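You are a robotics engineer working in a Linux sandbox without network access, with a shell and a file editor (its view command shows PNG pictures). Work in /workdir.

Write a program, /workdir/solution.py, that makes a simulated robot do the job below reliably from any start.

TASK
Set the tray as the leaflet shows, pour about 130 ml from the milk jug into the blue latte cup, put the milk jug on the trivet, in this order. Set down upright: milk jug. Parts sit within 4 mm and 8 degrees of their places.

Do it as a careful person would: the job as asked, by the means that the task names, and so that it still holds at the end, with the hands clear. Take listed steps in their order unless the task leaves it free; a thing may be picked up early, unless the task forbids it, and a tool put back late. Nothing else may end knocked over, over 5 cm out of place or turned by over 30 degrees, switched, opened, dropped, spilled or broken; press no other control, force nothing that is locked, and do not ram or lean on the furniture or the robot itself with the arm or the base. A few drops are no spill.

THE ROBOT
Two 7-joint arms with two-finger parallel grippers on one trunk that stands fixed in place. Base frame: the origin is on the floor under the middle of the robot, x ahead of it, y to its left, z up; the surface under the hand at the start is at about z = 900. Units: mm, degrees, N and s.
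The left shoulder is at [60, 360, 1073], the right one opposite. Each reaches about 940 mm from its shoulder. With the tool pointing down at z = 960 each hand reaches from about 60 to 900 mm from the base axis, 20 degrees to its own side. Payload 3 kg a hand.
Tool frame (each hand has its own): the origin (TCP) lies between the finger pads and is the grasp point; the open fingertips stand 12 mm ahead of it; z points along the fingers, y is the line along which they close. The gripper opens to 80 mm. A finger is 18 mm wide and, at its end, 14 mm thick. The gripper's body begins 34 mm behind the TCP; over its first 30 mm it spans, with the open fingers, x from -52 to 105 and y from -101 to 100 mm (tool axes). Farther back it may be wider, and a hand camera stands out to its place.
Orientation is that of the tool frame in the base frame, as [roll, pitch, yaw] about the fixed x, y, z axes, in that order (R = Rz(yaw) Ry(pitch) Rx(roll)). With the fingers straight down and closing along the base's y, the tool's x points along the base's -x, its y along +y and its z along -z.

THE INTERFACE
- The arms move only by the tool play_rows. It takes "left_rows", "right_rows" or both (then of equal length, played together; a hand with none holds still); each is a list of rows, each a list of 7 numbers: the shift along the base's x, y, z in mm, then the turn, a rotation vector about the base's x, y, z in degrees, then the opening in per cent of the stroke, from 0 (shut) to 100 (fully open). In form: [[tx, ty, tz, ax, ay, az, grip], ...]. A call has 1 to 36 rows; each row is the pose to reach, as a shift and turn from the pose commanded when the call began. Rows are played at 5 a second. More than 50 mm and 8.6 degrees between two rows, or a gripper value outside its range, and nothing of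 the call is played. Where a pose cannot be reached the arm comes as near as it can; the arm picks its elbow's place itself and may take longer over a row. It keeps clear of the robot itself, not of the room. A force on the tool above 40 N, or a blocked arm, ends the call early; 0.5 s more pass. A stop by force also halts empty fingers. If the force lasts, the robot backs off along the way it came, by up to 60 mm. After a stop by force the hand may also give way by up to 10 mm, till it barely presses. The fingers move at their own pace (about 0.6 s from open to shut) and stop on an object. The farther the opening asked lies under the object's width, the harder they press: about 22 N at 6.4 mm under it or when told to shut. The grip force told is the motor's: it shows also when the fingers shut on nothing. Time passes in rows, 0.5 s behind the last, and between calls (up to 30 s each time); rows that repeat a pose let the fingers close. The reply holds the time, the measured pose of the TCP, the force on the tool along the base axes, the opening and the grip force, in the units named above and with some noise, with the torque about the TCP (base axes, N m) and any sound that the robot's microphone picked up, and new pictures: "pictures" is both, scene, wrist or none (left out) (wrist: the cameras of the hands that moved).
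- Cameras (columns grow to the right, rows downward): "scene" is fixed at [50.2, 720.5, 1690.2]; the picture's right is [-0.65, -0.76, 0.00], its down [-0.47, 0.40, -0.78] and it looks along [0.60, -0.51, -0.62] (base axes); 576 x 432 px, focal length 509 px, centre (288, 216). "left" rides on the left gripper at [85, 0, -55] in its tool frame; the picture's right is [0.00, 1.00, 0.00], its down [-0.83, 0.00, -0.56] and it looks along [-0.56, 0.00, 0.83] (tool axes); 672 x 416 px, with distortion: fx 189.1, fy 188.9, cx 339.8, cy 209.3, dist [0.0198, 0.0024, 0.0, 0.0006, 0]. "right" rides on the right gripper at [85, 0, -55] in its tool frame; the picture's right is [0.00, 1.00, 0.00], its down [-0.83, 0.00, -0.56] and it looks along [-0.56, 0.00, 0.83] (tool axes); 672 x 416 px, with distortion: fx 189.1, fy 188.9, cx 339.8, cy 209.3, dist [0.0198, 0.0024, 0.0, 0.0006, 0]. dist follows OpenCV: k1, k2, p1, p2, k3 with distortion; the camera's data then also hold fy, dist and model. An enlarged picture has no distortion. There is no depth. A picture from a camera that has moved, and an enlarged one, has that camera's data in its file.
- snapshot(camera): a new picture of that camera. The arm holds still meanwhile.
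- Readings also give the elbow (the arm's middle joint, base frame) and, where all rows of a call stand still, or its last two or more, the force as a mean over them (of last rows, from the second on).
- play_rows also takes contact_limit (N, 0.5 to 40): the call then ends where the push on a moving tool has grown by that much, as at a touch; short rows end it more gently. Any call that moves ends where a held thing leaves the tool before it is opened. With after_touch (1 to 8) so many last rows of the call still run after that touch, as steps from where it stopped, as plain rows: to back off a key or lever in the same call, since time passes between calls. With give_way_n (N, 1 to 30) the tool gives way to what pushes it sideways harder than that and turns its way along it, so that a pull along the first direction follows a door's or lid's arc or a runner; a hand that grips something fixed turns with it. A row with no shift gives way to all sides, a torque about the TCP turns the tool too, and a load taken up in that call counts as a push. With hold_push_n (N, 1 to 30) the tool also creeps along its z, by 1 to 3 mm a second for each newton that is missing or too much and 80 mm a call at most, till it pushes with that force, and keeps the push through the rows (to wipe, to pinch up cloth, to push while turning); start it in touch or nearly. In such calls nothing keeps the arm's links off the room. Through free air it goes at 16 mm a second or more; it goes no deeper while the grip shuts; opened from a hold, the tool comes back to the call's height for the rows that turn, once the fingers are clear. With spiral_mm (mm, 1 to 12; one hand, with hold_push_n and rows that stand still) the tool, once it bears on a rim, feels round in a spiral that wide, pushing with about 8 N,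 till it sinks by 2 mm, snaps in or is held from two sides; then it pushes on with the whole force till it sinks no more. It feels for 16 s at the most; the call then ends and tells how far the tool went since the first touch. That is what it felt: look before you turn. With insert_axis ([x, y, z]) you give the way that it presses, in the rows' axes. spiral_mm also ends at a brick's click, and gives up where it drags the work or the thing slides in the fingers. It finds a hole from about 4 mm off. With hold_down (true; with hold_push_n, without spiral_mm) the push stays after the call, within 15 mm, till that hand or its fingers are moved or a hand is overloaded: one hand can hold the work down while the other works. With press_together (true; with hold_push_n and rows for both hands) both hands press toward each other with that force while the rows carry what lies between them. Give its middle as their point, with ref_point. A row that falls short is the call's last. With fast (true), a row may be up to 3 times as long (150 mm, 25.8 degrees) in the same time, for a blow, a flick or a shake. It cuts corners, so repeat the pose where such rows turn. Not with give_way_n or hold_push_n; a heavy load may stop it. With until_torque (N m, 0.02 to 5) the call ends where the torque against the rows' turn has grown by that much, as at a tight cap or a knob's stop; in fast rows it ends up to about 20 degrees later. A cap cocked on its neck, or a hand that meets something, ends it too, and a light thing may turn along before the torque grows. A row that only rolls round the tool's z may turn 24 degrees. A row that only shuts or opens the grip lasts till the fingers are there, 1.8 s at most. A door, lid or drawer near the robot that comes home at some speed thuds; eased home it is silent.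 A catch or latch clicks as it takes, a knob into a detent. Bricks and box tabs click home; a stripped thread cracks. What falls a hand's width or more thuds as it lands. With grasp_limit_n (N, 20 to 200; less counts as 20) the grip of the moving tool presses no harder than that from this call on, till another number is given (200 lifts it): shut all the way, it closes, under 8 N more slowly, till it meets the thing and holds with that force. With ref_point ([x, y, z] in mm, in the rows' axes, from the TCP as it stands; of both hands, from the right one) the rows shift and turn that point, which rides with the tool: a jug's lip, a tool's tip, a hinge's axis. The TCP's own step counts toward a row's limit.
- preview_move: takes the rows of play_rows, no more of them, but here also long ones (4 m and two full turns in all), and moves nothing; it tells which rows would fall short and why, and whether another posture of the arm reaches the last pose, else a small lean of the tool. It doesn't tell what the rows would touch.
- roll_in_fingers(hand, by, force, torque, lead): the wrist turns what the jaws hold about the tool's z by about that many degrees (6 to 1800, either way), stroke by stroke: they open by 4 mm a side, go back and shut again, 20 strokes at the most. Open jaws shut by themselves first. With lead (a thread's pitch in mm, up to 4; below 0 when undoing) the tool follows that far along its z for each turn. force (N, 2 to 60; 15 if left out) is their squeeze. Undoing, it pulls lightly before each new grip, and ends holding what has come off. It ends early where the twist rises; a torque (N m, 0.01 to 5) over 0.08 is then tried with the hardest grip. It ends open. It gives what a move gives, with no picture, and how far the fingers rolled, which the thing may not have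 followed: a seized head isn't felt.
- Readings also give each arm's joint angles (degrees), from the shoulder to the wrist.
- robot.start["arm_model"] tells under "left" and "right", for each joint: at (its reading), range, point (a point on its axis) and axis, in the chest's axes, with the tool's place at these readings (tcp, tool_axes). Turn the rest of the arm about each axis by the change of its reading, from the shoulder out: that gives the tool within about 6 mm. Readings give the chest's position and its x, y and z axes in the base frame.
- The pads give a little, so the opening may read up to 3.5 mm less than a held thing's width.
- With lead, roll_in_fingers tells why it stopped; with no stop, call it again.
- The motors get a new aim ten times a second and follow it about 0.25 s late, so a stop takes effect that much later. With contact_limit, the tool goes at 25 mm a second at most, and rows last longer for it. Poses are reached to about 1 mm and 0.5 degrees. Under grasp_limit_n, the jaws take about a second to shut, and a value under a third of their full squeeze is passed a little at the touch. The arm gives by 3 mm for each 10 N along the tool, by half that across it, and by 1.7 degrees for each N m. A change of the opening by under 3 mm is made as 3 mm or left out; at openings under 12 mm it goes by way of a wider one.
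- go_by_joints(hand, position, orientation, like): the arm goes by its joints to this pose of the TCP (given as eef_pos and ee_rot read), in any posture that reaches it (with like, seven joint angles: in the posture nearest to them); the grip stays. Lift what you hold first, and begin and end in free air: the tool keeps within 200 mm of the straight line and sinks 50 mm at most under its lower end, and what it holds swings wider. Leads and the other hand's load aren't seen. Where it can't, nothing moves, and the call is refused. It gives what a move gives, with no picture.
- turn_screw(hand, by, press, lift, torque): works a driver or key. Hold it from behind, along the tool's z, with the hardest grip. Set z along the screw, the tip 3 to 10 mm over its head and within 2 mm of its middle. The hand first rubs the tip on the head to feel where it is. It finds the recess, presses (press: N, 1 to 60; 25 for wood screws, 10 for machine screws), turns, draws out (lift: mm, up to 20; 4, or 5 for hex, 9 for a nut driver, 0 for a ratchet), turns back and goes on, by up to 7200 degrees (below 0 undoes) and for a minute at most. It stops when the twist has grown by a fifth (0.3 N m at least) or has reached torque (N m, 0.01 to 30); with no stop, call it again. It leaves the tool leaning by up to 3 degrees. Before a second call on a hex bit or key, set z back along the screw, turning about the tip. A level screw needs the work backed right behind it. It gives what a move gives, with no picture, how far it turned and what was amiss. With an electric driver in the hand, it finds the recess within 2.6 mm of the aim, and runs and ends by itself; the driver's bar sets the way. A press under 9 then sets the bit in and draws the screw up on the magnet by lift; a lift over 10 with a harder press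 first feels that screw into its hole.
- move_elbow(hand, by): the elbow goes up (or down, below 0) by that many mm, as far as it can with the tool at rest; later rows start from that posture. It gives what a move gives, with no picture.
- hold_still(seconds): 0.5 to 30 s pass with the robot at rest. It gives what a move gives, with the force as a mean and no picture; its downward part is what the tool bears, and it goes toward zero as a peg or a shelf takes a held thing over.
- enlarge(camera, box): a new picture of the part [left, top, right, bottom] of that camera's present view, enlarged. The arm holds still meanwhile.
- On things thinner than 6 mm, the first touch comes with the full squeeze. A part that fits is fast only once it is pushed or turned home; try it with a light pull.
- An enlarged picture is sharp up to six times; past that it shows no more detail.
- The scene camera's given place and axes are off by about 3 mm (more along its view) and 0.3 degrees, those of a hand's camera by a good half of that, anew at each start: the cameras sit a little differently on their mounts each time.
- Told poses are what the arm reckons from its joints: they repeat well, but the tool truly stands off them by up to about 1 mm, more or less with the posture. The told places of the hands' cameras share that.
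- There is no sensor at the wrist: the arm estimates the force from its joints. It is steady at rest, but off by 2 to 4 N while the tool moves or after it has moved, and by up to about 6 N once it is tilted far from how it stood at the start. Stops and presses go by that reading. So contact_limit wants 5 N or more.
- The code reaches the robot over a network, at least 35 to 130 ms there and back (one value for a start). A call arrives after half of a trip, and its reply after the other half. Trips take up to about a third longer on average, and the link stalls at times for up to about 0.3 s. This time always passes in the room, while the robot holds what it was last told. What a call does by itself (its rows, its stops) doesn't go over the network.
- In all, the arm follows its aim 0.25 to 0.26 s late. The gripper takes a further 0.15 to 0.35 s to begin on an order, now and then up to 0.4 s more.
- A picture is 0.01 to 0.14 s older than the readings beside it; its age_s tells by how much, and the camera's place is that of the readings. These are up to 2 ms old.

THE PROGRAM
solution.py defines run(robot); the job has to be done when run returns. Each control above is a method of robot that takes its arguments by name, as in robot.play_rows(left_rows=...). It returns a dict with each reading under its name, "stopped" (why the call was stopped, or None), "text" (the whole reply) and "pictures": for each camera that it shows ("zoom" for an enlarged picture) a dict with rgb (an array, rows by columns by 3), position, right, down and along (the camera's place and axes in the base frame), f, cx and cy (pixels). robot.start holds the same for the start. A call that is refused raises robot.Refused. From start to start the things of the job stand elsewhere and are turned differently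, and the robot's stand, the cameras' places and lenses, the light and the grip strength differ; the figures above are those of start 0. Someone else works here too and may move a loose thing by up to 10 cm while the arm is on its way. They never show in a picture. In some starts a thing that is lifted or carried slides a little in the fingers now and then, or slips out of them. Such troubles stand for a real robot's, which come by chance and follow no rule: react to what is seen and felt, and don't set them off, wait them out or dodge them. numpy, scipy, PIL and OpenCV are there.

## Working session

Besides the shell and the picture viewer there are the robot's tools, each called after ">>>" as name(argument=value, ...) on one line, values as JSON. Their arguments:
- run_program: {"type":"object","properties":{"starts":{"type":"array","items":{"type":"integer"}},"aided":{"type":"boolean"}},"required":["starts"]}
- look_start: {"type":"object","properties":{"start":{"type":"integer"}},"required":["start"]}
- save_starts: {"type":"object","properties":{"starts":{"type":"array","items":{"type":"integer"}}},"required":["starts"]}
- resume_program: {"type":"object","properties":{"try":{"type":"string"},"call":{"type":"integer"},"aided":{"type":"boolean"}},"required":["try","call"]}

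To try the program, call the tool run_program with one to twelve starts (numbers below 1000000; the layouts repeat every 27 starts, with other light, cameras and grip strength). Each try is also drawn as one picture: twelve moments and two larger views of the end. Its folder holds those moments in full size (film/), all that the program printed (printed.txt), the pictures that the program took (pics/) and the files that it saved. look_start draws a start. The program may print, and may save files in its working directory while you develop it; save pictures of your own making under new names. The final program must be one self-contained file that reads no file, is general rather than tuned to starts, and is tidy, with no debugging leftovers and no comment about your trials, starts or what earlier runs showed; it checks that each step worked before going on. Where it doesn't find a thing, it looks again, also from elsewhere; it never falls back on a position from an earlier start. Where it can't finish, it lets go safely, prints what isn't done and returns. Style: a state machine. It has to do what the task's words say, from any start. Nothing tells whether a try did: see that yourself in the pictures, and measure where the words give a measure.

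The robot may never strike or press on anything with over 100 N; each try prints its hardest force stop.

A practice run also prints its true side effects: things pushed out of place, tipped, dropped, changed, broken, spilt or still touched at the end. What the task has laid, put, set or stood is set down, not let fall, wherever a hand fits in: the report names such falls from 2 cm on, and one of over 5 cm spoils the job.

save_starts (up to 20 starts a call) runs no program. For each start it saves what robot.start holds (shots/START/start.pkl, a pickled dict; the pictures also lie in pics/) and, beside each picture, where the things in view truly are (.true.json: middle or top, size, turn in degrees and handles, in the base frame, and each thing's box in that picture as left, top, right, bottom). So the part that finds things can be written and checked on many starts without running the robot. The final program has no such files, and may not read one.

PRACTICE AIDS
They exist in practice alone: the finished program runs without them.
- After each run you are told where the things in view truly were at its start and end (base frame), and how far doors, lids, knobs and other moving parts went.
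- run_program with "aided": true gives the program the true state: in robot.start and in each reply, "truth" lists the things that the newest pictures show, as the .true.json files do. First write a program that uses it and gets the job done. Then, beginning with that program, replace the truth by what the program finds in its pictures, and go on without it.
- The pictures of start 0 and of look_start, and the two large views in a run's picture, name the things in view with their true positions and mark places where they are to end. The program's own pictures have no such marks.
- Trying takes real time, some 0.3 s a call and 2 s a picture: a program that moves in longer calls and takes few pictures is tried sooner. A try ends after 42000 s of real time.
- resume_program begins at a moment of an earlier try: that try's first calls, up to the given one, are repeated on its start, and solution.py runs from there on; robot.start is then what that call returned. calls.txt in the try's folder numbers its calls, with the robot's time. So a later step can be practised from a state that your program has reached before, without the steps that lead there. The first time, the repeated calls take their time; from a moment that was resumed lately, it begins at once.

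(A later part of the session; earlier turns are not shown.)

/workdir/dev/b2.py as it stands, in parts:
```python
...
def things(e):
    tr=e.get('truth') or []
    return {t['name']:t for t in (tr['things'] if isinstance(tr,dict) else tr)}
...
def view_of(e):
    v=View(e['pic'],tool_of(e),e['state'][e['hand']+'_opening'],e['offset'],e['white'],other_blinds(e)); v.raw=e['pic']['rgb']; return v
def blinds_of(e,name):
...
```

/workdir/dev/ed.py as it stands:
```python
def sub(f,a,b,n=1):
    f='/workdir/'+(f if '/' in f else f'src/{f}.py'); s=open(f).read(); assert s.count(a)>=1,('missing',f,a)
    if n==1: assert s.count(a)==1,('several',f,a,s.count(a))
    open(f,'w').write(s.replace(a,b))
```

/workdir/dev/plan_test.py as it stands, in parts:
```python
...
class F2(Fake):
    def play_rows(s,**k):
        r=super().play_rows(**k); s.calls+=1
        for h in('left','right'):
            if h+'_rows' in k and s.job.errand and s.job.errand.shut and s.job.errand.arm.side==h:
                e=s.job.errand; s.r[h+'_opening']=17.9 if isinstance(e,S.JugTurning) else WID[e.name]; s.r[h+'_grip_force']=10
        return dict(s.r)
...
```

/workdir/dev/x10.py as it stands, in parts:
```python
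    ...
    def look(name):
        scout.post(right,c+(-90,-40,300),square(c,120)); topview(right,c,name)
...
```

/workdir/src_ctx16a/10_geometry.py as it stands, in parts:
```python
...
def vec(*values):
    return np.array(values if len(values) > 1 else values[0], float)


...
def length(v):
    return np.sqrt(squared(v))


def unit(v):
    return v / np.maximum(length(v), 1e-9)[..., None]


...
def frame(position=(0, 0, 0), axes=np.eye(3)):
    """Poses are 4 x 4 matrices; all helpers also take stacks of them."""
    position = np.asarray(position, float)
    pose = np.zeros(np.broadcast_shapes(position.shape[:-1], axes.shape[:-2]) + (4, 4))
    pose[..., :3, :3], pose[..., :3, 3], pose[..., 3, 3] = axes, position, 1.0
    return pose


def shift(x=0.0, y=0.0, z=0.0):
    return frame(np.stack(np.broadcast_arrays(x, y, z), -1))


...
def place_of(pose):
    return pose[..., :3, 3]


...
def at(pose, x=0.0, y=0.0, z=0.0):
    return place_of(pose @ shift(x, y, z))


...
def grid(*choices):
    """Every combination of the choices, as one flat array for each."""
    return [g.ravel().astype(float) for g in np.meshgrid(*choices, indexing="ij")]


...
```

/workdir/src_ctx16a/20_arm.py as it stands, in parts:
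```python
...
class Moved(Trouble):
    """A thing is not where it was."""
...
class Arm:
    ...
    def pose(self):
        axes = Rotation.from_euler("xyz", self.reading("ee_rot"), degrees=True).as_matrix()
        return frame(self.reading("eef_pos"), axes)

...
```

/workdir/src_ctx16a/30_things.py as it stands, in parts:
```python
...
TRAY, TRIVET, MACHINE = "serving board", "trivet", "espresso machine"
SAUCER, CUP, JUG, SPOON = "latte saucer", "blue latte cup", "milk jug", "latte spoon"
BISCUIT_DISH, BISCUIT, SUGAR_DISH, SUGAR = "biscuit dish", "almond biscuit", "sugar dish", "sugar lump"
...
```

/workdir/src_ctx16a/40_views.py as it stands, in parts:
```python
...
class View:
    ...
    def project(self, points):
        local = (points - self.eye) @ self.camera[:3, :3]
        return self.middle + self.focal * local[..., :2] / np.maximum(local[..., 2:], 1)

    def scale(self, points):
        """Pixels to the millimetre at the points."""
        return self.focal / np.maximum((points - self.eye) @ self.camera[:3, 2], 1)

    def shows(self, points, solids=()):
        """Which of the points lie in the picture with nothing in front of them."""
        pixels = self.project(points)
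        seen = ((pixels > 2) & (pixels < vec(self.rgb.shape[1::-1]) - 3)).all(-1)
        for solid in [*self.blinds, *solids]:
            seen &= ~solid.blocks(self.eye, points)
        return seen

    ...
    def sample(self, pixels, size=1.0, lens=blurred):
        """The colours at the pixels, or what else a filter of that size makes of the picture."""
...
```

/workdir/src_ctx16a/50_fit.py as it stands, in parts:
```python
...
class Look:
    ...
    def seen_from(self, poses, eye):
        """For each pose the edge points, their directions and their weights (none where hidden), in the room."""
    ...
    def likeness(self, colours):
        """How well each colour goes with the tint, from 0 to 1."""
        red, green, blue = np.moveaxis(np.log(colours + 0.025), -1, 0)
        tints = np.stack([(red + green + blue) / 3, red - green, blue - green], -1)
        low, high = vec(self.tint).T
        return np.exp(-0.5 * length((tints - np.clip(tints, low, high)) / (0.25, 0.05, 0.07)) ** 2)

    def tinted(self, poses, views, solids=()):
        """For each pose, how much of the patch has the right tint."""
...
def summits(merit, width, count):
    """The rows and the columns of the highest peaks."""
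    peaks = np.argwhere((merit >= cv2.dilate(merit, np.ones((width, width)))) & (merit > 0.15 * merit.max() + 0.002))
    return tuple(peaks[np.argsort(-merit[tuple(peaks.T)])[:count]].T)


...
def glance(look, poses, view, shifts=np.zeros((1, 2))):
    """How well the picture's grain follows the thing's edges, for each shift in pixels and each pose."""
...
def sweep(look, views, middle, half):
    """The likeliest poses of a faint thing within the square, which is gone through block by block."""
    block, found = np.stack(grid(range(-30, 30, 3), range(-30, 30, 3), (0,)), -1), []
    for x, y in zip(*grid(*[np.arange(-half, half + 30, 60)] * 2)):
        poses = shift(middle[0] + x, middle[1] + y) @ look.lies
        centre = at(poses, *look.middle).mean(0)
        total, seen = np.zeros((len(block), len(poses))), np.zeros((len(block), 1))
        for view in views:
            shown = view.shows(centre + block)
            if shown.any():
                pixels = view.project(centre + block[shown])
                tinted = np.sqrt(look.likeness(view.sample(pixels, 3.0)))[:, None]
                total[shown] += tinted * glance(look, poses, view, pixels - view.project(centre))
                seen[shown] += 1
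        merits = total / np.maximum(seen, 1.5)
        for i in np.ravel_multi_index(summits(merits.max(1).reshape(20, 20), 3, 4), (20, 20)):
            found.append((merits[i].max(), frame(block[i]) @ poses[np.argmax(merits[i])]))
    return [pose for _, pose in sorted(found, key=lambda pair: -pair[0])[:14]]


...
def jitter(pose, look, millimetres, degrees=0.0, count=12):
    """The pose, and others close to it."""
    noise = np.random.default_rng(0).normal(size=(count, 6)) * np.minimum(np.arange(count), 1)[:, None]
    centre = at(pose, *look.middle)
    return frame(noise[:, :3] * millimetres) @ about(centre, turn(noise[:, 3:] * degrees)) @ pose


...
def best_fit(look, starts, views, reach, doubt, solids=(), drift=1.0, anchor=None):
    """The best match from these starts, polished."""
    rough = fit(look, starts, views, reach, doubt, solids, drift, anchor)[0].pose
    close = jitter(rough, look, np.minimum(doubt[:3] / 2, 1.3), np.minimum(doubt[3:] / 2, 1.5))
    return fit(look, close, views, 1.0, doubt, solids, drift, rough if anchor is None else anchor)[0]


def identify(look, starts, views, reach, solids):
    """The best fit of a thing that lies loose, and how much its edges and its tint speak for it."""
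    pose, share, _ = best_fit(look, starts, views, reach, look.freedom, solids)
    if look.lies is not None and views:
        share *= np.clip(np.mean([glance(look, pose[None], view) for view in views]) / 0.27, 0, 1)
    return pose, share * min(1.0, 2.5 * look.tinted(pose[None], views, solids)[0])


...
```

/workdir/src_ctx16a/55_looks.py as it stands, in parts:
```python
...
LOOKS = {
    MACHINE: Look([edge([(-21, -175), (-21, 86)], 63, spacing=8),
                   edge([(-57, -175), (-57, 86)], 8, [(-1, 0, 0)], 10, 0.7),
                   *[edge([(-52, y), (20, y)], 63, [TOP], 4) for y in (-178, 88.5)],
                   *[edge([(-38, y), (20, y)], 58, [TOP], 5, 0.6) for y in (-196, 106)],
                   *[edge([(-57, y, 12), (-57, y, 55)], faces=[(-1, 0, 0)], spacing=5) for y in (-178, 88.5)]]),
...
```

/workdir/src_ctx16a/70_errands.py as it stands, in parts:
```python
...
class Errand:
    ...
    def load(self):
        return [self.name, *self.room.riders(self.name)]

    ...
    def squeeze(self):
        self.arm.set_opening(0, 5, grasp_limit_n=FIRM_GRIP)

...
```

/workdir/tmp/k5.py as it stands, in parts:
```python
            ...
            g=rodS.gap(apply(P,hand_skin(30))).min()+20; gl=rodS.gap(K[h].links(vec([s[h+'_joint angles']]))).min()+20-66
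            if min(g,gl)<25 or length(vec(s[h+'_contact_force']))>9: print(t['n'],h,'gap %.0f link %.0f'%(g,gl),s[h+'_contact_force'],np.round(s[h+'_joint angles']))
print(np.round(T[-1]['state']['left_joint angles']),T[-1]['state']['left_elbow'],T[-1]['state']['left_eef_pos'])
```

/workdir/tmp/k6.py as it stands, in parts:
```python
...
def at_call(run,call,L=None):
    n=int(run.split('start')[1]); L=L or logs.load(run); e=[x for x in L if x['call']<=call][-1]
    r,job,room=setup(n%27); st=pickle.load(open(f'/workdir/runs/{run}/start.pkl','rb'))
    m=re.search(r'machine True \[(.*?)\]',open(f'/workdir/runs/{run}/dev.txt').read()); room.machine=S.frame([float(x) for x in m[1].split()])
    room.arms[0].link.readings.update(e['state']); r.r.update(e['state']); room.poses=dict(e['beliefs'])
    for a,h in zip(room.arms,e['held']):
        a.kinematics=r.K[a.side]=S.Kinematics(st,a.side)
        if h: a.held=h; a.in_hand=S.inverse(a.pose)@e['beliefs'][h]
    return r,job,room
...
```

View /workdir/tmp/a.png

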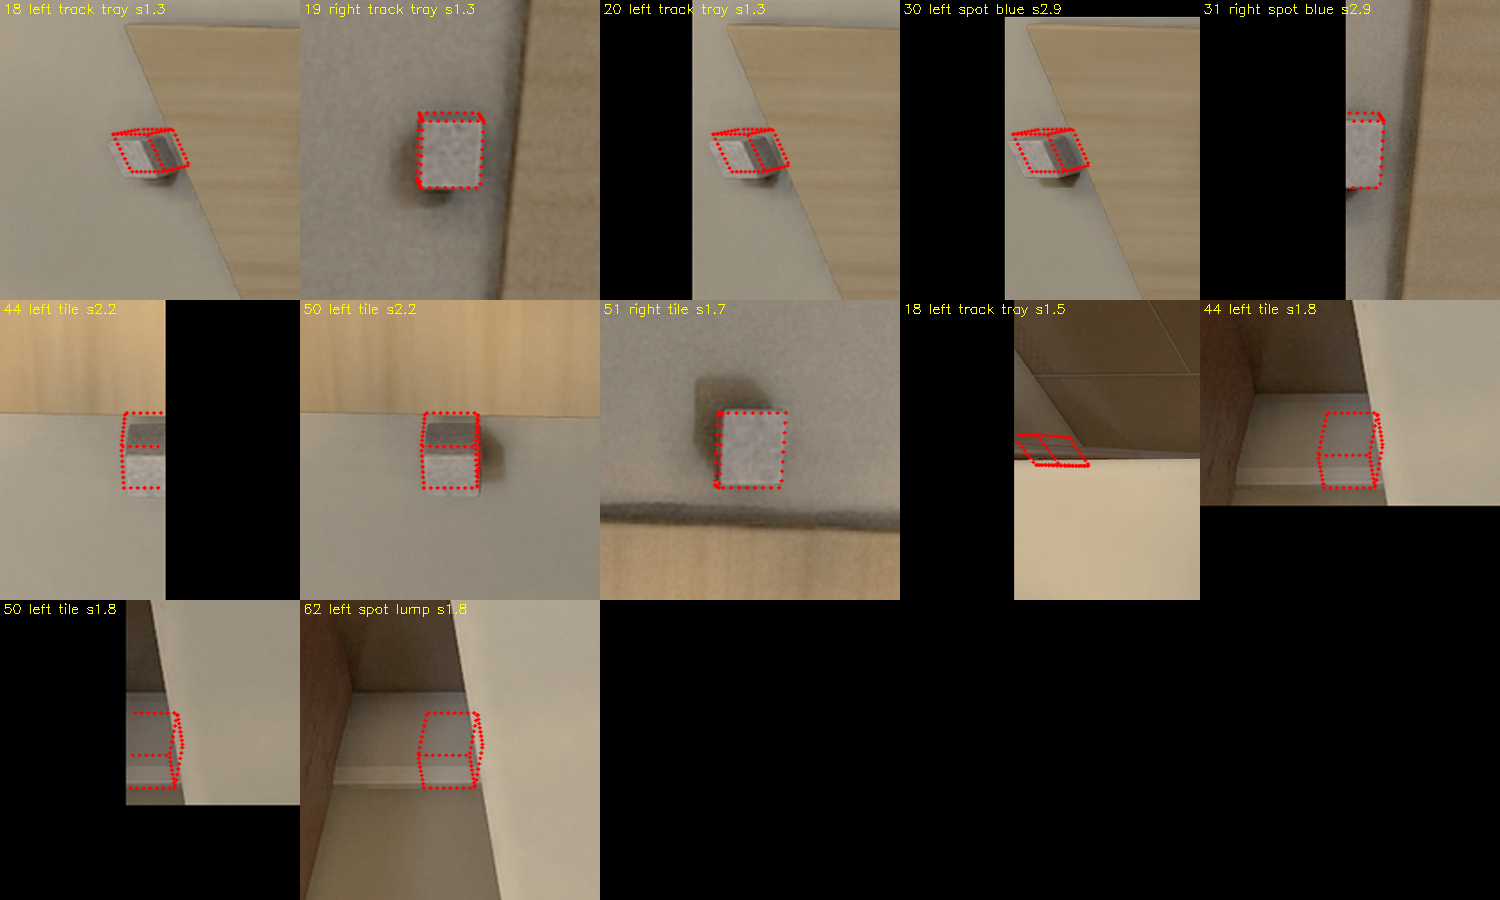

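```bash
cd /workdir && export OMP_NUM_THREADS=1 OPENBLAS_NUM_THREADS=1 && grep -n "LUMP_LIES" -A2 src/55_looks.py | head -5; grep -n "def grain" -A14 src/40_views.py; cat > tmp/l2.py <<'E'
import sys; sys.path.insert(0,'/workdir/dev')
from b2 import *
L=load('052_start1051'); look=LOOKS[SUGAR]
views=[view_of(e) for e in L[18:26]]
tray=place_of(L[20]['beliefs'][TRAY]); middle=tray+(30,-370,9); P=shift(507,-322,900)
F=sweep(look,views,middle,230)
for p in F: print(at(p,z=8).round(), [ '%.2f'%glance(look,p[None],v)[0,0] for v in views if v.shows(at(p,z=8))],[ '%.2f'%look.likeness(v.sample(v.project(at(p,z=8)[None]),3.0))[0] for v in views if v.shows(at(p,z=8))])
print('true')
sh=np.stack(grid(range(-6,7),range(-6,7)),-1)
for v in views:
    if v.shows(at(P,z=8)):
        g=glance(look,P[None],v,sh)[:,0]; print(g[84],g.max(),sh[g.argmax()],look.likeness(v.sample(v.project(at(P,z=8)[None]),3.0)),np.log(v.sample(v.project(at(P,z=8)[None]),3.0)+0.025))
sv=[v for v in views if v.shows(at(P,z=8))]
p,m=identify(look,jitter(P,look,1.5,8),sv,2,()); print(at(p,z=8),m,best_fit(look,jitter(P,look,1.5,8),sv,2,look.freedom)[1:],[glance(look,p[None],v) for v in sv],look.tinted(p[None],sv))
E
python3 tmp/l2.py
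```

```text
22:LUMP_LIES = (np.concatenate([shift(z=vec(COUNTER_TOP, BOARD_TOP, BOARD_TOP + 8.5) + 8),
23-                             shift(z=COUNTER_TOP + 12.5) @ leanings(28, 8)])[:, None]
24-             @ rz(np.arange(0, 90, 15)) @ shift(z=-8)).reshape(-1, 4, 4)
--
53:                lies=LUMP_LIES),
11:def grain(image, size):
12-    """Which way edges run, however faint, as the cosine and sine of twice their angle. Stripes cancel out."""
13-    down, across = np.gradient(size * np.log(blurred(image, max(0.55 * size, 0.7)) + 0.1), axis=(0, 1))
14-    doubled = np.dstack([(down ** 2 - across ** 2).mean(-1), -2 * (down * across).mean(-1)])
15-    doubled /= length(doubled)[..., None] + 0.03 ** 2
16-    return blurred(doubled, size) - blurred(doubled, 4 * size)
17-
18-
19-class View:
20-    """An enlarged picture from a hand's camera."""
21-
22-    def __init__(self, picture, tool, opening, offset, white, blinds=()):
23-        self.rgb, self.white = np.asarray(picture["rgb"]), np.float32(white)
24-        self.camera = frame(tool[:3, :3] @ offset) @ camera_pose(picture)
25-        self.eye = place_of(self.camera)
[506. -74. 912.] ['0.15', '0.25', '0.15'] ['1.00', '1.00', '1.00']
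[500. -56. 912.] ['0.18', '0.19', '0.18'] ['1.00', '1.00', '1.00']
[ 416. -176.  926.] ['0.22', '0.11', '0.21', '0.07'] ['0.94', '0.60', '0.96', '0.77']
[500. -65. 926.] ['0.21', '0.04', '0.20'] ['0.98', '1.00', '0.78']
[ 707. -266.  912.] ['0.08', '0.24'] ['1.00', '1.00']
[ 416. -257.  926.] ['0.20', '0.05', '0.24', '0.04'] ['0.83', '1.00', '0.80', '1.00']
[ 416. -287.  926.] ['0.24', '0.05'] ['0.81', '1.00']
[ 416. -182.  926.] ['0.22', '0.12', '0.24', '0.05'] ['0.95', '0.89', '0.96', '0.93']
[ 701. -266.  912.] ['0.11', '0.20'] ['1.00', '1.00']
[ 416. -275.  926.] ['0.24', '0.05', '0.22'] ['0.87', '1.00', '0.84']
[719. 103. 918.] ['0.16', '0.14'] ['1.00', '1.00']
[ 416. -281.  918.] ['0.25', '-0.01', '0.24'] ['0.88', '1.00', '0.86']
[506. -68. 908.] ['0.16', '0.09', '0.14'] ['1.00', '1.00', '1.00']
[ 722. -239.  912.] ['0.20', '0.12', '0.20'] ['0.70', '0.04', '0.88']
true
0.025134146 0.24518429 [-5.  3.] [1.] [[-0.96 -0.84 -0.62]]
0.25375837 0.25375837 [0. 0.] [1.] [[-0.46 -0.33 -0.08]]
-0.012478387 0.25780773 [-3.  4.] [1.] [[-0.91 -0.79 -0.57]]
[ 508.38 -322.61  911.88] 0.5111641791890291 (np.float64(0.6776258267315269), np.float64(0.3976258267291502)) [array([[0.23]], dtype=float32), array([[0.15]], dtype=float32), array([[0.23]], dtype=float32)] [1.]
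```

```bash
cd /workdir && export OMP_NUM_THREADS=1 OPENBLAS_NUM_THREADS=1 && ls runs/*/log.pkl | cut -d/ -f2 | paste -s -d' '; cat dev/logs.py | head -20; ls tmp/*.pkl 2>/dev/null | head; sed -n 19,129p src/40_views.py
```

```text
005_start0 006_start0 007_start0 008_start0 009_start0 010_start0 011_start0 012_start0 013_start0 013_start1 013_start10 013_start11 013_start2 013_start3 013_start4 013_start5 013_start6 013_start7 013_start8 013_start9 014_start0 025_start20 025_start22 025_start3 033_start38 033_start39 033_start40 033_start41 033_start42 033_start47 033_start48 033_start49 035_start36 035_start40 035_start44 035_start45 035_start46 035_start50 035_start51 035_start53 036_start13 036_start40 036_start67 039_start1016 039_start1020 048_start10 048_start11 048_start26 048_start4 049_start10 049_start11 049_start26 049_start4 050_start10 050_start11 050_start12 050_start26 050_start4 050_start9 052_start1042 052_start1045 052_start1046 052_start1051
import pickle,cv2,numpy as np,sys
def load(run):
    L=pickle.load(open(f'/workdir/runs/{run}/log.pkl','rb'))
    for e in L:
        p=e['pic']
        if p and p.get('rgb') is None: p['rgb']=cv2.imdecode(p['png'],1)
    return L
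def sheet(imgs,cols,w=448,out='/workdir/tmp/a.png',labels=None):
    ims=[]
    for i,im in enumerate(imgs):
        im=np.clip(im,0,255).astype(np.uint8)
        if im.ndim==2: im=np.dstack([im]*3)
        im=cv2.resize(im,(w,round(w*imgs[0].shape[0]/imgs[0].shape[1])),interpolation=cv2.INTER_AREA if im.shape[1]>w else cv2.INTER_LINEAR).copy()
        if labels: cv2.putText(im,str(labels[i]),(3,13),0,0.45,(255,255,0),1)
        ims.append(im)
    while len(ims)%cols: ims.append(0*ims[0])
    cv2.imwrite(out,np.vstack([np.hstack(ims[i:i+cols]) for i in range(0,len(ims),cols)])[...,::-1])
if __name__=='__main__':
    L=load(sys.argv[1]); idx=[int(a) for a in sys.argv[3:]]
    if not idx: print([(i,e['hand'][0],e['tag']) for i,e in enumerate(L)])
tmp/cal_013_start0.pkl
tmp/cal_013_start1.pkl
tmp/cal_013_start10.pkl
tmp/cal_013_start11.pkl
tmp/cal_013_start3.pkl
tmp/cal_013_start5.pkl
tmp/cal_013_start6.pkl
tmp/cal_013_start7.pkl
tmp/cal_013_start8.pkl
tmp/cal_013_start9.pkl
class View:
    """An enlarged picture from a hand's camera."""

    def __init__(self, picture, tool, opening, offset, white, blinds=()):
        self.rgb, self.white = np.asarray(picture["rgb"]), np.float32(white)
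        self.camera = frame(tool[:3, :3] @ offset) @ camera_pose(picture)
        self.eye = place_of(self.camera)
        self.focal, self.middle = picture["f"], vec(picture["cx"], picture["cy"]) - 0.5
        self.tool = tool
        self.blinds = [solid.placed(tool) for solid in finger_solids(opening)] + list(blinds)

    def project(self, points):
        local = (points - self.eye) @ self.camera[:3, :3]
        return self.middle + self.focal * local[..., :2] / np.maximum(local[..., 2:], 1)

    def scale(self, points):
        """Pixels to the millimetre at the points."""
        return self.focal / np.maximum((points - self.eye) @ self.camera[:3, 2], 1)

    def shows(self, points, solids=()):
        """Which of the points lie in the picture with nothing in front of them."""
        pixels = self.project(points)
        seen = ((pixels > 2) & (pixels < vec(self.rgb.shape[1::-1]) - 3)).all(-1)
        for solid in [*self.blinds, *solids]:
            seen &= ~solid.blocks(self.eye, points)
        return seen

    @lru_cache(maxsize=16)
    def filtered(self, lens, size):
        return lens(np.float32(self.rgb) / self.white, size)

    def sample(self, pixels, size=1.0, lens=blurred):
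        """The colours at the pixels, or what else a filter of that size makes of the picture."""
        size = 2 ** (round(2 * np.log2(max(size, 0.7))) / 2)
        count = pixels.size // 2
        where = np.resize(np.asarray(pixels, np.float32), (count // 1024 + 1, 1024, 2))
        found = cv2.remap(self.filtered(lens, size), where, None, cv2.INTER_LINEAR, borderMode=cv2.BORDER_REPLICATE)
        return found.reshape(-1, found.shape[-1])[:count].reshape(pixels.shape[:-1] + found.shape[-1:])


class Camera:
    """The camera on one hand."""

    def __init__(self, arm, picture):
        self.arm = arm
        self.mount = inverse(arm.pose) @ camera_pose(picture)
        self.focal, self.middle = picture["f"], vec(picture["cx"], picture["cy"])
        self.bulge = picture.get("dist", [0])[0]
        self.size = vec(np.shape(picture["rgb"])[1::-1])
        self.offset, self.white = np.zeros(3), np.ones(3)

    def pixels(self, points):
        local = apply(inverse(self.arm.pose @ self.mount), points)
        slopes = local[:, :2] / np.maximum(local[:, 2:], 1)
        return self.middle + self.focal * slopes * (1 + self.bulge * length(slopes)[:, None] ** 2)

    def faces(self, points):
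        pixels = self.pixels(points)
        return (pixels.max(0) > 0).all() and (pixels.min(0) < self.size).all()

    def view(self, points, blinds=()):
        """A new picture, enlarged so that the points just fit in."""
        pixels = self.pixels(points)
        low, high = np.clip(pixels.min(0), 0, self.size), np.clip(pixels.max(0), 0, self.size)
        half = self.size / 2 * np.clip(((high - low) / self.size).max(), 1 / 6, 1)
        centre = np.clip((low + high) / 2, half, self.size - half)
        corners = np.concatenate([centre - half, centre + half]).round().astype(int)
        picture = self.arm.link.call("enlarge", camera=self.arm.side, box=corners.tolist())["pictures"]["zoom"]
        return View(picture, self.arm.pose, self.arm.opening, self.offset, self.white, blinds)

    def calibrate(self, area, counter):
        """Takes the pale counter for white, and learns from the open fingers where the camera truly sits."""
        view = self.view(area)
        colours = view.sample(view.project(counter[view.shows(counter)]))
        self.white = self.white * np.median(colours[colours.sum(1) > np.percentile(colours.sum(1), 55)], 0)
        view = self.view(apply(self.arm.pose, np.stack(grid((-12, 12), (-68, 68), (-12, 18)), -1)))
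        view.blinds = []
        starts = view.tool @ shift(*grid(*[(-3, 0, 3)] * 3))
        fingers = fit(OPEN_FINGERS, starts, [view], 1.5, vec(4, 4, 4, 0.01, 0.01, 0.01), drift=0)[0]
        if fingers.share > 0.5:
            self.offset = self.offset - place_of(inverse(view.tool) @ fingers.pose)

    def eyes(self, eye, points, solids, blinds):
        """The best free places for the camera near the eye, and their costs: their distance and what is hidden."""
        inward = unit((self.arm.kinematics.points[0] - eye) * (1, 1, 0))
        back, aside, rise = grid((0, 70, 150, 230), (0, -100, 100), (0, 60, -110))
        eyes = eye + np.outer(back, inward) + np.outer(aside, np.cross(UP, inward)) + np.outer(rise, UP)
        core = points.mean(0) + np.stack(grid((-50, 0, 50), (-50, 0, 50), (20,)), -1)
        hidden = vec([np.any([solid.blocks(each, core) for solid in blinds], 0).mean() for each in eyes])
        costs = (back + 1.5 * np.abs(aside) + np.abs(rise) * np.where(rise < 0, 1.5, 1)) / 200 + 3 * hidden
        best = cheapest(np.where(clearance(solids, eyes[:, None]) > 30, costs, np.inf), 10)
        return eyes[best], costs[best]

    def stands(self, eye, points, solids, blinds):
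        """Free tool poses, the easiest first, with the camera near the eye and the points clear of the fingers."""
        eyes, costs = self.eyes(eye, points, solids, blinds)
        choices = np.array(grid(range(len(eyes)), range(0, 360, 30), range(0, 360, 60), (0, 15, 30)), int)
        which, spin, heading, tilt = choices[:, (choices[3] > 0) | (choices[2] == 0)]
        axes, eyes = hand_axes(heading, tilt, spin + heading), eyes[which]
        tools = frame(eyes) @ axes @ frame(-place_of(self.mount))
        rays = (points - eyes[:, None]) @ axes[:, :3, :3]
        ahead = np.degrees(np.arctan2(-rays[..., 0], rays[..., 2]))
        aside = np.degrees(np.arcsin(unit(rays)[..., 1]))
        outside = np.maximum(np.maximum(-8 - ahead, ahead - 45), np.abs(aside) - 45).max(1)
        cost = costs[which] + np.maximum(outside, -6) / 12 + tilt / 150
        best = np.argsort(cost)[:360]
        best = best[clearance(solids, apply(tools[best], hand_skin(FULL_OPENING))) > 8][:120]
        if len(best) == 0:
            return []
        cost = cost[best] + self.arm.kinematics.rate(self.arm.joints, tools[best])[0]
        return [tools[best[i]] for i in np.argsort(cost) if np.isfinite(cost[i])]
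```

```bash
cd /workdir && export OMP_NUM_THREADS=1 OPENBLAS_NUM_THREADS=1 && mkdir -p tmp/lump && cat > tmp/l3.py <<'E'
import sys; sys.path.insert(0,'/workdir/dev')
from b2 import *
for f in sorted(glob.glob('runs/0[2-5]*/log.pkl')):
    run=f.split('/')[1]
    try: L=pickle.load(open(f,'rb'))
    except Exception as x: print(run,x); continue
    i=next((i for i,e in enumerate(L) if e['tag']=='spot saucer'),None)
    if i is None: continue
    E=[e for e in L[:i] if e['state']['left_eef_pos']==L[i]['state']['left_eef_pos'] or length(vec(e['state']['left_eef_pos'])-L[i]['state']['left_eef_pos'])<2]
    T={}
    for e in L[:i+1]: T.update(things(e))
    pickle.dump(dict(E=E,T=T,tray=L[i]['beliefs'][TRAY]),open(f'tmp/lump/{run}.pkl','wb')); print(run[4:],len(E),end='; ')
E
python3 tmp/l3.py
cat > tmp/l4.py <<'E'
import sys,time; sys.path.insert(0,'/workdir/dev')
from b2 import *
look=LOOKS[SUGAR]
def glances(look, poses, view, shifts):
    points, along, weights = [part[:, ::3] for part in look.seen_from(poses, view.eye)]
    pixels = view.project(points)
    x, y = np.moveaxis(unit(view.project(points + 0.1 * along) - pixels), -1, 0)
    doubled = np.stack([x * x - y * y, 2 * x * y], -1) * (weights / weights.sum(1, keepdims=True))[..., None]
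    found = view.sample(np.float32(shifts[:, None, None]) + np.float32(pixels), view.scale(points).mean(), grain)
    return np.einsum("spek,pek->spe", found, np.float32(doubled))@np.float32(look.edges[::3,3:6]**2)
def sweeps(look, views, middle, half):
    block = np.stack(grid(range(-30, 30, 3), range(-30, 30, 3), (0,)), -1); found=[[] for _ in range(4)]
    for x, y in zip(*grid(*[np.arange(-half, half + 30, 60)] * 2)):
        poses = shift(middle[0] + x, middle[1] + y) @ look.lies
        centre = at(poses, *look.middle).mean(0)
        total, seen = np.zeros((4,len(block), len(poses))), np.zeros((len(block), 1))
        for view in views:
            shown = view.shows(centre + block)
            if shown.any():
                pixels = view.project(centre + block[shown])
                tinted = np.sqrt(look.likeness(view.sample(pixels, 3.0)))[:, None]
                g=glances(look, poses, view, pixels - view.project(centre))
                for k,m in enumerate((g.sum(-1), g.sum(-1)-0.7*np.abs(g[...,0]-g[...,1]))):
                    full=np.zeros((len(block),len(poses)),np.float32); full[shown]=tinted*m
                    total[k]+=full; total[k+2]+=cv2.dilate(full.reshape(20,20,-1),np.ones((3,3))).reshape(400,-1)*shown[:,None]
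                seen[shown] += 1
        for k in range(4):
            merits = total[k] / np.maximum(seen, 1.5)
            for i in np.ravel_multi_index(summits(merits.max(1).reshape(20, 20), 3, 4), (20, 20)):
                found[k].append((merits[i].max(), frame(block[i]) @ poses[np.argmax(merits[i])]))
    return [sorted(f, key=lambda pair: -pair[0]) for f in found]
def get(f):
    d=pickle.load(open(f,'rb'))
    for e in d['E']: e['pic']['rgb']=cv2.imdecode(e['pic']['png'],1)
    return [view_of(e) for e in d['E']],place_of(d['tray'])+(30,-370,9),vec(d['T'][SUGAR]['centre'])
if __name__=='__main__':
  for f in sorted(glob.glob('tmp/lump/*.pkl'))[int(sys.argv[1])::2]:
    views,middle,c=get(f); out=[]
    for F in sweeps(look,views,middle,230):
        ok=[length((at(p,z=8)-c)[:2])<7 for m,p in F]; far=[m for m,p in F if length((at(p,z=8)-c)[:2])>20]
        out.append('r%-3d %.2f/%.2f'%(ok.index(True),F[ok.index(True)][0],far[0]) if any(ok) else 'none')
    print(f[9:-4].ljust(14),' | '.join(out),flush=True)
E
(timeout 560 python3 tmp/l4.py 0 > tmp/m1 2>&1 & timeout 560 python3 tmp/l4.py 1 > tmp/m2 2>&1; wait); echo; sort tmp/m1 tmp/m2
```

```text
start20 8; start22 8; start3 8; start38 8; start39 8; start40 8; start41 8; start42 8; start47 8; start48 8; start49 8; start36 8; start40 8; start44 8; start45 8; start46 8; start50 8; start51 8; start53 8; start13 8; start40 8; start67 8; start1016 8; start1020 8; start10 8; start11 8; start26 8; start4 8; start10 8; start11 8; start26 8; start4 8; start10 8; start11 8; start12 8; start26 8; start4 8; start9 8; start1042 8; start1045 8; start1046 8; start1051 8; 
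025_start20    r0   0.24/0.19 | r0   0.23/0.16 | r0   0.25/0.22 | r0   0.23/0.20
025_start22    r0   0.30/0.20 | r0   0.29/0.18 | r0   0.39/0.20 | r0   0.38/0.20
025_start3     r0   0.23/0.22 | r0   0.20/0.20 | r0   0.27/0.23 | r0   0.25/0.21
033_start38    r1   0.20/0.20 | r1   0.17/0.18 | r0   0.22/0.20 | r0   0.21/0.20
033_start39    r0   0.21/0.19 | r1   0.18/0.18 | r0   0.28/0.21 | r0   0.26/0.19
033_start40    r0   0.28/0.20 | r0   0.26/0.18 | r0   0.28/0.23 | r0   0.27/0.21
033_start41    r1   0.17/0.17 | r1   0.15/0.15 | r0   0.25/0.19 | r0   0.23/0.18
033_start42    r0   0.40/0.19 | r0   0.39/0.17 | r0   0.40/0.20 | r0   0.39/0.19
033_start47    r0   0.24/0.20 | r0   0.23/0.16 | r0   0.27/0.25 | r0   0.24/0.24
033_start48    r0   0.21/0.19 | r1   0.17/0.17 | r0   0.26/0.20 | r0   0.26/0.20
033_start49    r0   0.27/0.21 | r0   0.25/0.18 | r0   0.36/0.21 | r0   0.34/0.18
035_start36    r0   0.25/0.18 | r0   0.21/0.16 | r0   0.29/0.19 | r0   0.26/0.19
035_start40    r0   0.28/0.22 | r0   0.25/0.21 | r0   0.28/0.23 | r0   0.26/0.22
035_start44    r0   0.22/0.17 | r0   0.18/0.15 | r0   0.25/0.18 | r0   0.23/0.17
035_start45    r0   0.23/0.23 | r1   0.19/0.20 | r0   0.23/0.23 | r4   0.19/0.20
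035_start46    r0   0.21/0.21 | r1   0.19/0.20 | r0   0.23/0.22 | r0   0.20/0.20
035_start50    r0   0.31/0.19 | r0   0.29/0.18 | r0   0.32/0.23 | r0   0.31/0.20
035_start51    r0   0.22/0.20 | r0   0.20/0.19 | r0   0.27/0.23 | r0   0.23/0.22
035_start53    r3   0.16/0.17 | r2   0.15/0.16 | r2   0.19/0.19 | r0   0.17/0.17
036_start13    r0   0.24/0.21 | r0   0.21/0.19 | r0   0.27/0.22 | r0   0.26/0.20
036_start40    r0   0.29/0.23 | r0   0.26/0.22 | r0   0.29/0.23 | r0   0.27/0.22
036_start67    r0   0.29/0.21 | r0   0.27/0.19 | r0   0.29/0.22 | r0   0.27/0.20
039_start1016  r12  0.17/0.20 | r11  0.13/0.18 | r5   0.20/0.20 | r6   0.17/0.18
039_start1020  r0   0.24/0.20 | r0   0.23/0.19 | r0   0.25/0.21 | r0   0.23/0.20
048_start10    r0   0.33/0.21 | r0   0.31/0.16 | r2   0.33/0.22 | r0   0.31/0.18
048_start11    r3   0.18/0.18 | r3   0.17/0.17 | r8   0.21/0.22 | r4   0.20/0.20
048_start26    r0   0.20/0.18 | r0   0.17/0.16 | r0   0.22/0.18 | r0   0.20/0.16
048_start4     r0   0.21/0.17 | r1   0.18/0.15 | r0   0.29/0.18 | r0   0.25/0.18
049_start10    r0   0.28/0.18 | r0   0.26/0.14 | r0   0.29/0.19 | r2   0.26/0.17
049_start11    r29  0.15/0.20 | r22  0.13/0.19 | r1   0.23/0.21 | r1   0.20/0.20
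049_start26    r0   0.20/0.17 | r0   0.18/0.14 | r0   0.23/0.19 | r0   0.22/0.17
049_start4     r0   0.23/0.17 | r0   0.21/0.14 | r0   0.28/0.19 | r0   0.24/0.17
050_start10    r0   0.30/0.21 | r0   0.28/0.16 | r2   0.30/0.21 | r2   0.28/0.18
050_start11    r19  0.16/0.18 | r13  0.14/0.18 | r0   0.22/0.20 | r0   0.20/0.19
050_start12    r0   0.20/0.16 | r0   0.19/0.15 | r0   0.23/0.21 | r0   0.21/0.20
050_start26    r0   0.20/0.17 | r0   0.18/0.15 | r0   0.23/0.18 | r0   0.22/0.17
050_start4     r0   0.23/0.17 | r0   0.21/0.14 | r0   0.26/0.18 | r0   0.24/0.17
050_start9     r0   0.24/0.17 | r0   0.21/0.15 | r0   0.25/0.20 | r0   0.22/0.19
052_start1042  r0   0.29/0.20 | r0   0.25/0.19 | r0   0.29/0.20 | r0   0.27/0.19
052_start1045  r0   0.24/0.20 | r0   0.21/0.19 | r0   0.24/0.22 | r4   0.21/0.21
052_start1046  r1   0.19/0.21 | r1   0.17/0.20 | r0   0.25/0.22 | r0   0.24/0.20
052_start1051  r21  0.14/0.18 | r11  0.13/0.17 | r8   0.20/0.21 | r4   0.19/0.20
```

```bash
cd /workdir && export OMP_NUM_THREADS=1 OPENBLAS_NUM_THREADS=1 && cat > tmp/ed2.py <<'E'
import sys; sys.path.insert(0,'dev')
from ed import sub
sub('50_fit','''    """The likeliest poses of a faint thing within the square, which is gone through block by block."""''','''    """The likeliest poses of a faint thing within the square, block by block. The views may disagree by a step."""''')
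sub('50_fit','''                total[shown] += tinted * glance(look, poses, view, pixels - view.project(centre))
''','''                merits = np.zeros_like(total)
                merits[shown] = tinted * glance(look, poses, view, pixels - view.project(centre))
                total[shown] += cv2.dilate(merits.reshape(20, 20, -1), np.ones((3, 3))).reshape(total.shape)[shown]
''')
E
python3 tmp/ed2.py
cat > tmp/l5.py <<'E'
import sys; sys.path.insert(0,'/workdir/tmp')
from l4 import *
for f in sorted(glob.glob('tmp/lump/*.pkl'))[int(sys.argv[1])::2]:
    views,middle,c=get(f); R=[]
    for g in sweep(look,views,middle,230):
        sv=[v for v in views if v.shows(at(g,*look.patch))]
        if not sv: continue
        p,share,_=best_fit(look,jitter(g,look,1.5,8),sv,2.0,look.freedom); t=min(1,2.5*look.tinted(p[None],sv)[0])
        sh=np.stack(grid(*[(-2,-1,0,1,2)]*2),-1)
        a=np.mean([glance(look,p[None],v) for v in sv]); b=np.mean([glance(look,p[None],v,sh*v.scale(place_of(p))).max() for v in sv])
        R.append((length(at(p,z=8)-c),share,t,a,b,len({tuple(v.eye.round(-1)) for v in sv})))
    pickle.dump(np.array(R),open(f[:-4]+'.res','wb'))
E
(timeout 570 python3 tmp/l5.py 0 > tmp/m1 2>&1 & timeout 570 python3 tmp/l5.py 1 > tmp/m2 2>&1; wait); cat tmp/m1 tmp/m2
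cat > tmp/l6.py <<'E'
import glob,pickle,numpy as np
for f in sorted(glob.glob('tmp/lump/*.res')):
    d,s,t,a,b,n=pickle.load(open(f,'rb')).T; out=[]
    for m in (s*t*np.clip(a/.27,0,1), s*t*np.clip(b/.27,0,1), s*t*np.clip(b/.31,0,1)):
        out.append('%.2f/%.2f'%(m[d<7].max(initial=0),m[d>=7].max(initial=0)))
    print(f[9:-4].ljust(14),' | '.join(out),'d %.0f'%d[m.argmax()])
E
python3 tmp/l6.py
```

```text
025_start20    0.68/0.37 | 0.70/0.43 | 0.70/0.38 d 2
025_start22    0.73/0.33 | 0.73/0.39 | 0.73/0.34 d 2
025_start3     0.71/0.26 | 0.71/0.40 | 0.71/0.35 d 2
033_start38    0.74/0.30 | 0.74/0.32 | 0.74/0.28 d 1
033_start39    0.45/0.33 | 0.75/0.35 | 0.75/0.31 d 2
033_start40    0.74/0.29 | 0.74/0.37 | 0.74/0.32 d 2
033_start41    0.77/0.35 | 0.77/0.42 | 0.77/0.36 d 2
033_start42    0.78/0.38 | 0.78/0.39 | 0.78/0.34 d 1
033_start47    0.70/0.35 | 0.70/0.37 | 0.70/0.32 d 1
033_start48    0.73/0.32 | 0.73/0.39 | 0.73/0.34 d 1
033_start49    0.74/0.40 | 0.74/0.40 | 0.74/0.35 d 2
035_start36    0.70/0.29 | 0.70/0.37 | 0.70/0.32 d 4
035_start40    0.74/0.32 | 0.74/0.40 | 0.74/0.35 d 2
035_start44    0.67/0.28 | 0.67/0.31 | 0.66/0.27 d 2
035_start45    0.57/0.32 | 0.66/0.37 | 0.62/0.32 d 2
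035_start46    0.71/0.52 | 0.71/0.52 | 0.67/0.48 d 1
035_start50    0.71/0.27 | 0.71/0.31 | 0.71/0.27 d 1
035_start51    0.76/0.38 | 0.76/0.44 | 0.76/0.38 d 0
035_start53    0.67/0.41 | 0.72/0.41 | 0.64/0.36 d 1
036_start13    0.74/0.28 | 0.74/0.40 | 0.74/0.35 d 3
036_start40    0.73/0.30 | 0.73/0.38 | 0.73/0.33 d 2
036_start67    0.74/0.33 | 0.74/0.41 | 0.74/0.35 d 1
039_start1016  0.66/0.33 | 0.66/0.35 | 0.61/0.31 d 1
039_start1020  0.69/0.29 | 0.69/0.32 | 0.69/0.27 d 2
048_start10    0.75/0.60 | 0.75/0.60 | 0.75/0.53 d 1
048_start11    0.69/0.61 | 0.69/0.65 | 0.67/0.57 d 1
048_start26    0.63/0.25 | 0.63/0.33 | 0.55/0.28 d 2
048_start4     0.75/0.21 | 0.75/0.23 | 0.75/0.20 d 2
049_start10    0.76/0.57 | 0.76/0.60 | 0.76/0.52 d 1
049_start11    0.70/0.60 | 0.70/0.65 | 0.69/0.57 d 1
049_start26    0.62/0.33 | 0.62/0.34 | 0.55/0.30 d 4
049_start4     0.75/0.21 | 0.75/0.23 | 0.75/0.20 d 2
050_start10    0.76/0.57 | 0.76/0.58 | 0.76/0.51 d 1
050_start11    0.70/0.62 | 0.70/0.65 | 0.70/0.59 d 1
050_start12    0.73/0.32 | 0.73/0.34 | 0.73/0.30 d 3
050_start26    0.63/0.31 | 0.63/0.36 | 0.55/0.32 d 2
050_start4     0.74/0.39 | 0.74/0.40 | 0.74/0.35 d 2
050_start9     0.70/0.28 | 0.70/0.32 | 0.70/0.28 d 1
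052_start1042  0.73/0.42 | 0.73/0.42 | 0.73/0.37 d 2
052_start1045  0.69/0.24 | 0.69/0.36 | 0.65/0.31 d 3
052_start1046  0.70/0.37 | 0.70/0.37 | 0.70/0.32 d 3
052_start1051  0.51/0.49 | 0.68/0.56 | 0.59/0.56 d 4
```

```bash
cd /workdir && export OMP_NUM_THREADS=1 OPENBLAS_NUM_THREADS=1 && cat > tmp/ed3.py <<'E'
import sys; sys.path.insert(0,'dev')
from ed import sub
sub('50_fit','''        share *= np.clip(np.mean([glance(look, pose[None], view) for view in views]) / 0.27, 0, 1)
''','''        shifts = np.stack(grid(range(-2, 3), range(-2, 3)), -1)
        grains = [glance(look, pose[None], view, shifts * view.scale(place_of(pose))).max() for view in views]
        share *= np.clip(np.mean(grains) / 0.29, 0, 1)
''')
sub('70_errands','''            raise Moved(name)
        return bool(seen)''','''            raise (Lost if name == self.name else Moved)(name)
        return bool(seen)''')
E
python3 tmp/ed3.py
cat > tmp/s1.py <<'E'
import sys,re; sys.path.insert(0,'/workdir/dev')
from b2 import *
np.set_printoptions(precision=1)
for f in sorted(glob.glob('runs/0[3-9]*/trace.pkl')):
    run=f.split('/')[1]
    if int(run[:3])<int(sys.argv[1]): continue
    try: Tr=pickle.load(open(f,'rb'))
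    except Exception: continue
    txt=open(f'runs/{run}/dev.txt').read().split('\n'); by={t['n']:t for t in Tr}
    for k,l in enumerate(txt):
        m=re.match(r'\s*(\d+)\s+\S+ take saucer (\w+)',l)
        if not m: continue
        n,h=int(m[1]),m[2]; out='?'
        for l2 in txt[k+1:]:
            if 'SETBACK' in l2: out=l2.split('SETBACK')[1][:60].replace('the right arm was stopped: stopped in','').replace('the left arm was stopped: stopped in','')[:24]; break
            if 'carry saucer' in l2: out='ok'; break
        j=n+1
        while j in by and 'grasp_limit_n' not in by[j]['args']: j+=1
        if j>n+6 or j+1 not in by: continue
        def rel(t):
            s=t['state']; c=vec(t['T'][SAUCER][0]); p=vec(s[h+'_eef_pos']); return 'd%.1f z%+.1f'%(length((p-c)[:2]),p[2]-c[2])
        s=by[j]['state']; nx=next((by[i] for i in range(j+1,j+8) if i in by and by[i]['name']=='enlarge'),by[j+1])
        print(run[:3],run[9:].ljust(4),h[0],'t%.0f'%by[j-1]['T'][SAUCER][2],'cz%.0f'%by[j-1]['T'][SAUCER][0][2],rel(by[j-1]),'|',rel(by[j]),'t%.0f'%by[j]['T'][SAUCER][2],'o',s[h+'_opening'],'g%.0f'%s[h+'_grip_force'],'Fz',s[h+'_contact_force'][2],'|',rel(nx)[:5],out)
E
python3 tmp/s1.py 35
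```

```text
035 36   r t0 cz920 d66.8 z+16.8 | d66.8 z+17.9 t1 o 7.8 g42 Fz 6.9 | d63.1 ok
035 40   l t15 cz917 d62.5 z+31.5 | d61.9 z+33.9 t16 o 5.5 g37 Fz 3.9 | d66.5 ok
035 44   r t0 cz920 d67.7 z+16.4 | d67.4 z+17.3 t1 o 7.7 g27 Fz 3.0 | d79.7   row 4 (right hand): t
035 44   r t0 cz920 d69.0 z+15.8 | d68.2 z+16.9 t0 o 7.7 g26 Fz 1.9 | d63.4 ok
035 45   r t0 cz920 d67.7 z+15.2 | d67.5 z+16.1 t1 o 8.2 g34 Fz 3.6 | d64.0 ok
035 46   r t0 cz920 d66.9 z+17.5 | d67.8 z+17.2 t1 o 7.8 g29 Fz 1.0 | d64.1 ok
035 46   r t0 cz920 d68.2 z+15.5 | d68.0 z+16.3 t1 o 8.4 g29 Fz 4.4 | d64.0 ok
035 50   r t0 cz920 d68.1 z+16.4 | d68.3 z+17.3 t1 o 7.7 g32 Fz 4.3 | d57.0  the saucer sags in the 
035 50   r t0 cz920 d68.4 z+16.4 | d68.8 z+17.2 t1 o 6.8 g32 Fz 4.0 | d65.8 ok
035 51   r t0 cz920 d67.9 z+16.9 | d68.4 z+18.5 t1 o 7.1 g45 Fz 3.8 | d64.9 ok
035 53   r t0 cz920 d67.6 z+16.1 | d67.7 z+16.7 t1 o 6.8 g32 Fz 0.8 | d64.3 ok
036 13   r t15 cz917 d64.0 z+28.3 | d64.2 z+29.4 t15 o 5.9 g38 Fz 3.9 | d64.2 ok
036 40   r t15 cz917 d65.7 z+24.5 | d66.5 z+25.8 t15 o 6.1 g37 Fz 3.1 | d64.0 ok
036 67   r t15 cz917 d65.6 z+24.5 | d66.0 z+25.2 t16 o 7.4 g26 Fz 1.4 | d63.9 ok
039 1016 r t0 cz920 d69.3 z+16.2 | d69.4 z+17.5 t1 o 8.0 g36 Fz 4.6 | d64.4 ok
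039 1016 l t4 cz924 d68.3 z+15.1 | d68.4 z+18.3 t2 o 5.5 g36 Fz 3.3 | d65.4 ok
039 1020 r t0 cz920 d68.5 z+16.7 | d68.4 z+17.6 t1 o 5.5 g45 Fz 1.2 | d64.8 ok
048 10   l t0 cz920 d67.8 z+17.4 | d67.8 z+19.1 t2 o 5.9 g41 Fz 3.4 | d64.0 ok
048 11   r t0 cz920 d67.4 z+15.6 | d68.9 z+17.3 t1 o 7.1 g36 Fz 2.7 | d64.9 ok
048 26   r t0 cz920 d67.3 z+16.3 | d68.1 z+17.4 t1 o 6.7 g32 Fz 3.9 | d65.2 ok
048 4    r t0 cz920 d68.0 z+16.5 | d68.1 z+17.4 t1 o 7.6 g35 Fz 3.8 | d82.1   row 4 (right hand): t
048 4    r t0 cz920 d66.8 z+16.0 | d67.5 z+17.1 t1 o 7.2 g36 Fz 4.1 | d84.0   row 4 (right hand): t
048 4    r t0 cz920 d68.5 z+16.7 | d68.5 z+17.4 t1 o 6.5 g35 Fz 3.5 | d63.7 ok
049 10   r t0 cz920 d67.4 z+16.3 | d67.5 z+17.8 t1 o 7.1 g42 Fz 1.4 | d64.6 ok
049 11   r t0 cz920 d68.1 z+16.5 | d68.2 z+17.3 t1 o 7.6 g37 Fz 2.2 | d57.7  the saucer sags in the 
049 11   r t0 cz920 d66.9 z+17.0 | d68.3 z+17.7 t1 o 7.1 g36 Fz 3.7 | d79.0   row 3 (right hand): t
049 11   r t0 cz920 d68.7 z+15.8 | d68.2 z+16.9 t1 o 7.4 g37 Fz 2.0 | d81.6   row 3 (right hand): t
049 11   r t0 cz920 d69.0 z+16.5 | d69.0 z+17.2 t1 o 7.4 g37 Fz 2.2 | d64.2 ok
049 26   r t0 cz920 d67.5 z+17.2 | d69.7 z+17.6 t1 o 6.3 g32 Fz 3.8 | d64.7 ok
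049 4    r t0 cz920 d67.7 z+15.4 | d71.9 z+17.3 t2 o 3.8 g34 Fz 5.7 | d79.0   row 6 (right hand): t
049 4    r t0 cz920 d68.8 z+16.4 | d68.4 z+17.6 t1 o 7.2 g35 Fz 3.7 | d82.8   row 4 (right hand): t
049 4    r t0 cz920 d68.3 z+16.2 | d68.8 z+17.1 t1 o 6.8 g35 Fz 3.1 | d64.5 ok
050 10   r t0 cz920 d68.8 z+17.0 | d68.7 z+18.3 t1 o 5.5 g40 Fz 3.4 | d65.7 ok
050 11   r t0 cz920 d68.4 z+17.0 | d68.5 z+16.8 t1 o 7.4 g37 Fz 3.1 | d64.2 ok
050 12   r t0 cz920 d68.6 z+16.8 | d68.3 z+17.7 t1 o 7.2 g33 Fz 5.2 | d65.7 ok
050 26   r t0 cz920 d67.6 z+16.2 | d70.6 z+17.7 t0 o 3.8 g32 Fz 5.1 | d79.8   row 5 (right hand): t
050 26   r t0 cz920 d67.5 z+16.2 | d67.8 z+17.7 t1 o 7.6 g32 Fz 3.4 | d65.3 ok
050 4    r t0 cz920 d67.8 z+15.7 | d67.8 z+17.0 t1 o 8.0 g35 Fz 5.1 | d64.8 ok
050 9    r t0 cz920 d67.7 z+16.4 | d83.9 z+15.8 t1 o 0.0 g33 Fz 1.6 | d71.8  the latte saucer is not
050 9    r t0 cz920 d68.8 z+16.7 | d68.8 z+17.6 t1 o 6.7 g42 Fz 5.3 | d64.9 ok
052 1042 l t0 cz920 d68.8 z+17.0 | d68.8 z+18.4 t1 o 5.4 g44 Fz 4.3 | d65.3 ok
052 1045 r t0 cz920 d67.9 z+16.5 | d66.9 z+16.9 t1 o 7.6 g26 Fz 1.1 | d79.2   row 5 (right hand): t
052 1045 r t0 cz920 d66.0 z+16.2 | d66.1 z+16.6 t1 o 7.8 g26 Fz 1.0 | d63.0 ok
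052 1046 r t0 cz920 d67.1 z+16.6 | d67.6 z+18.3 t1 o 5.7 g42 Fz 3.3 | d64.6 ok
052 1051 r t0 cz920 d67.7 z+15.3 | d66.6 z+15.7 t0 o 9.1 g22 Fz 0.9 | d63.8 ok
```

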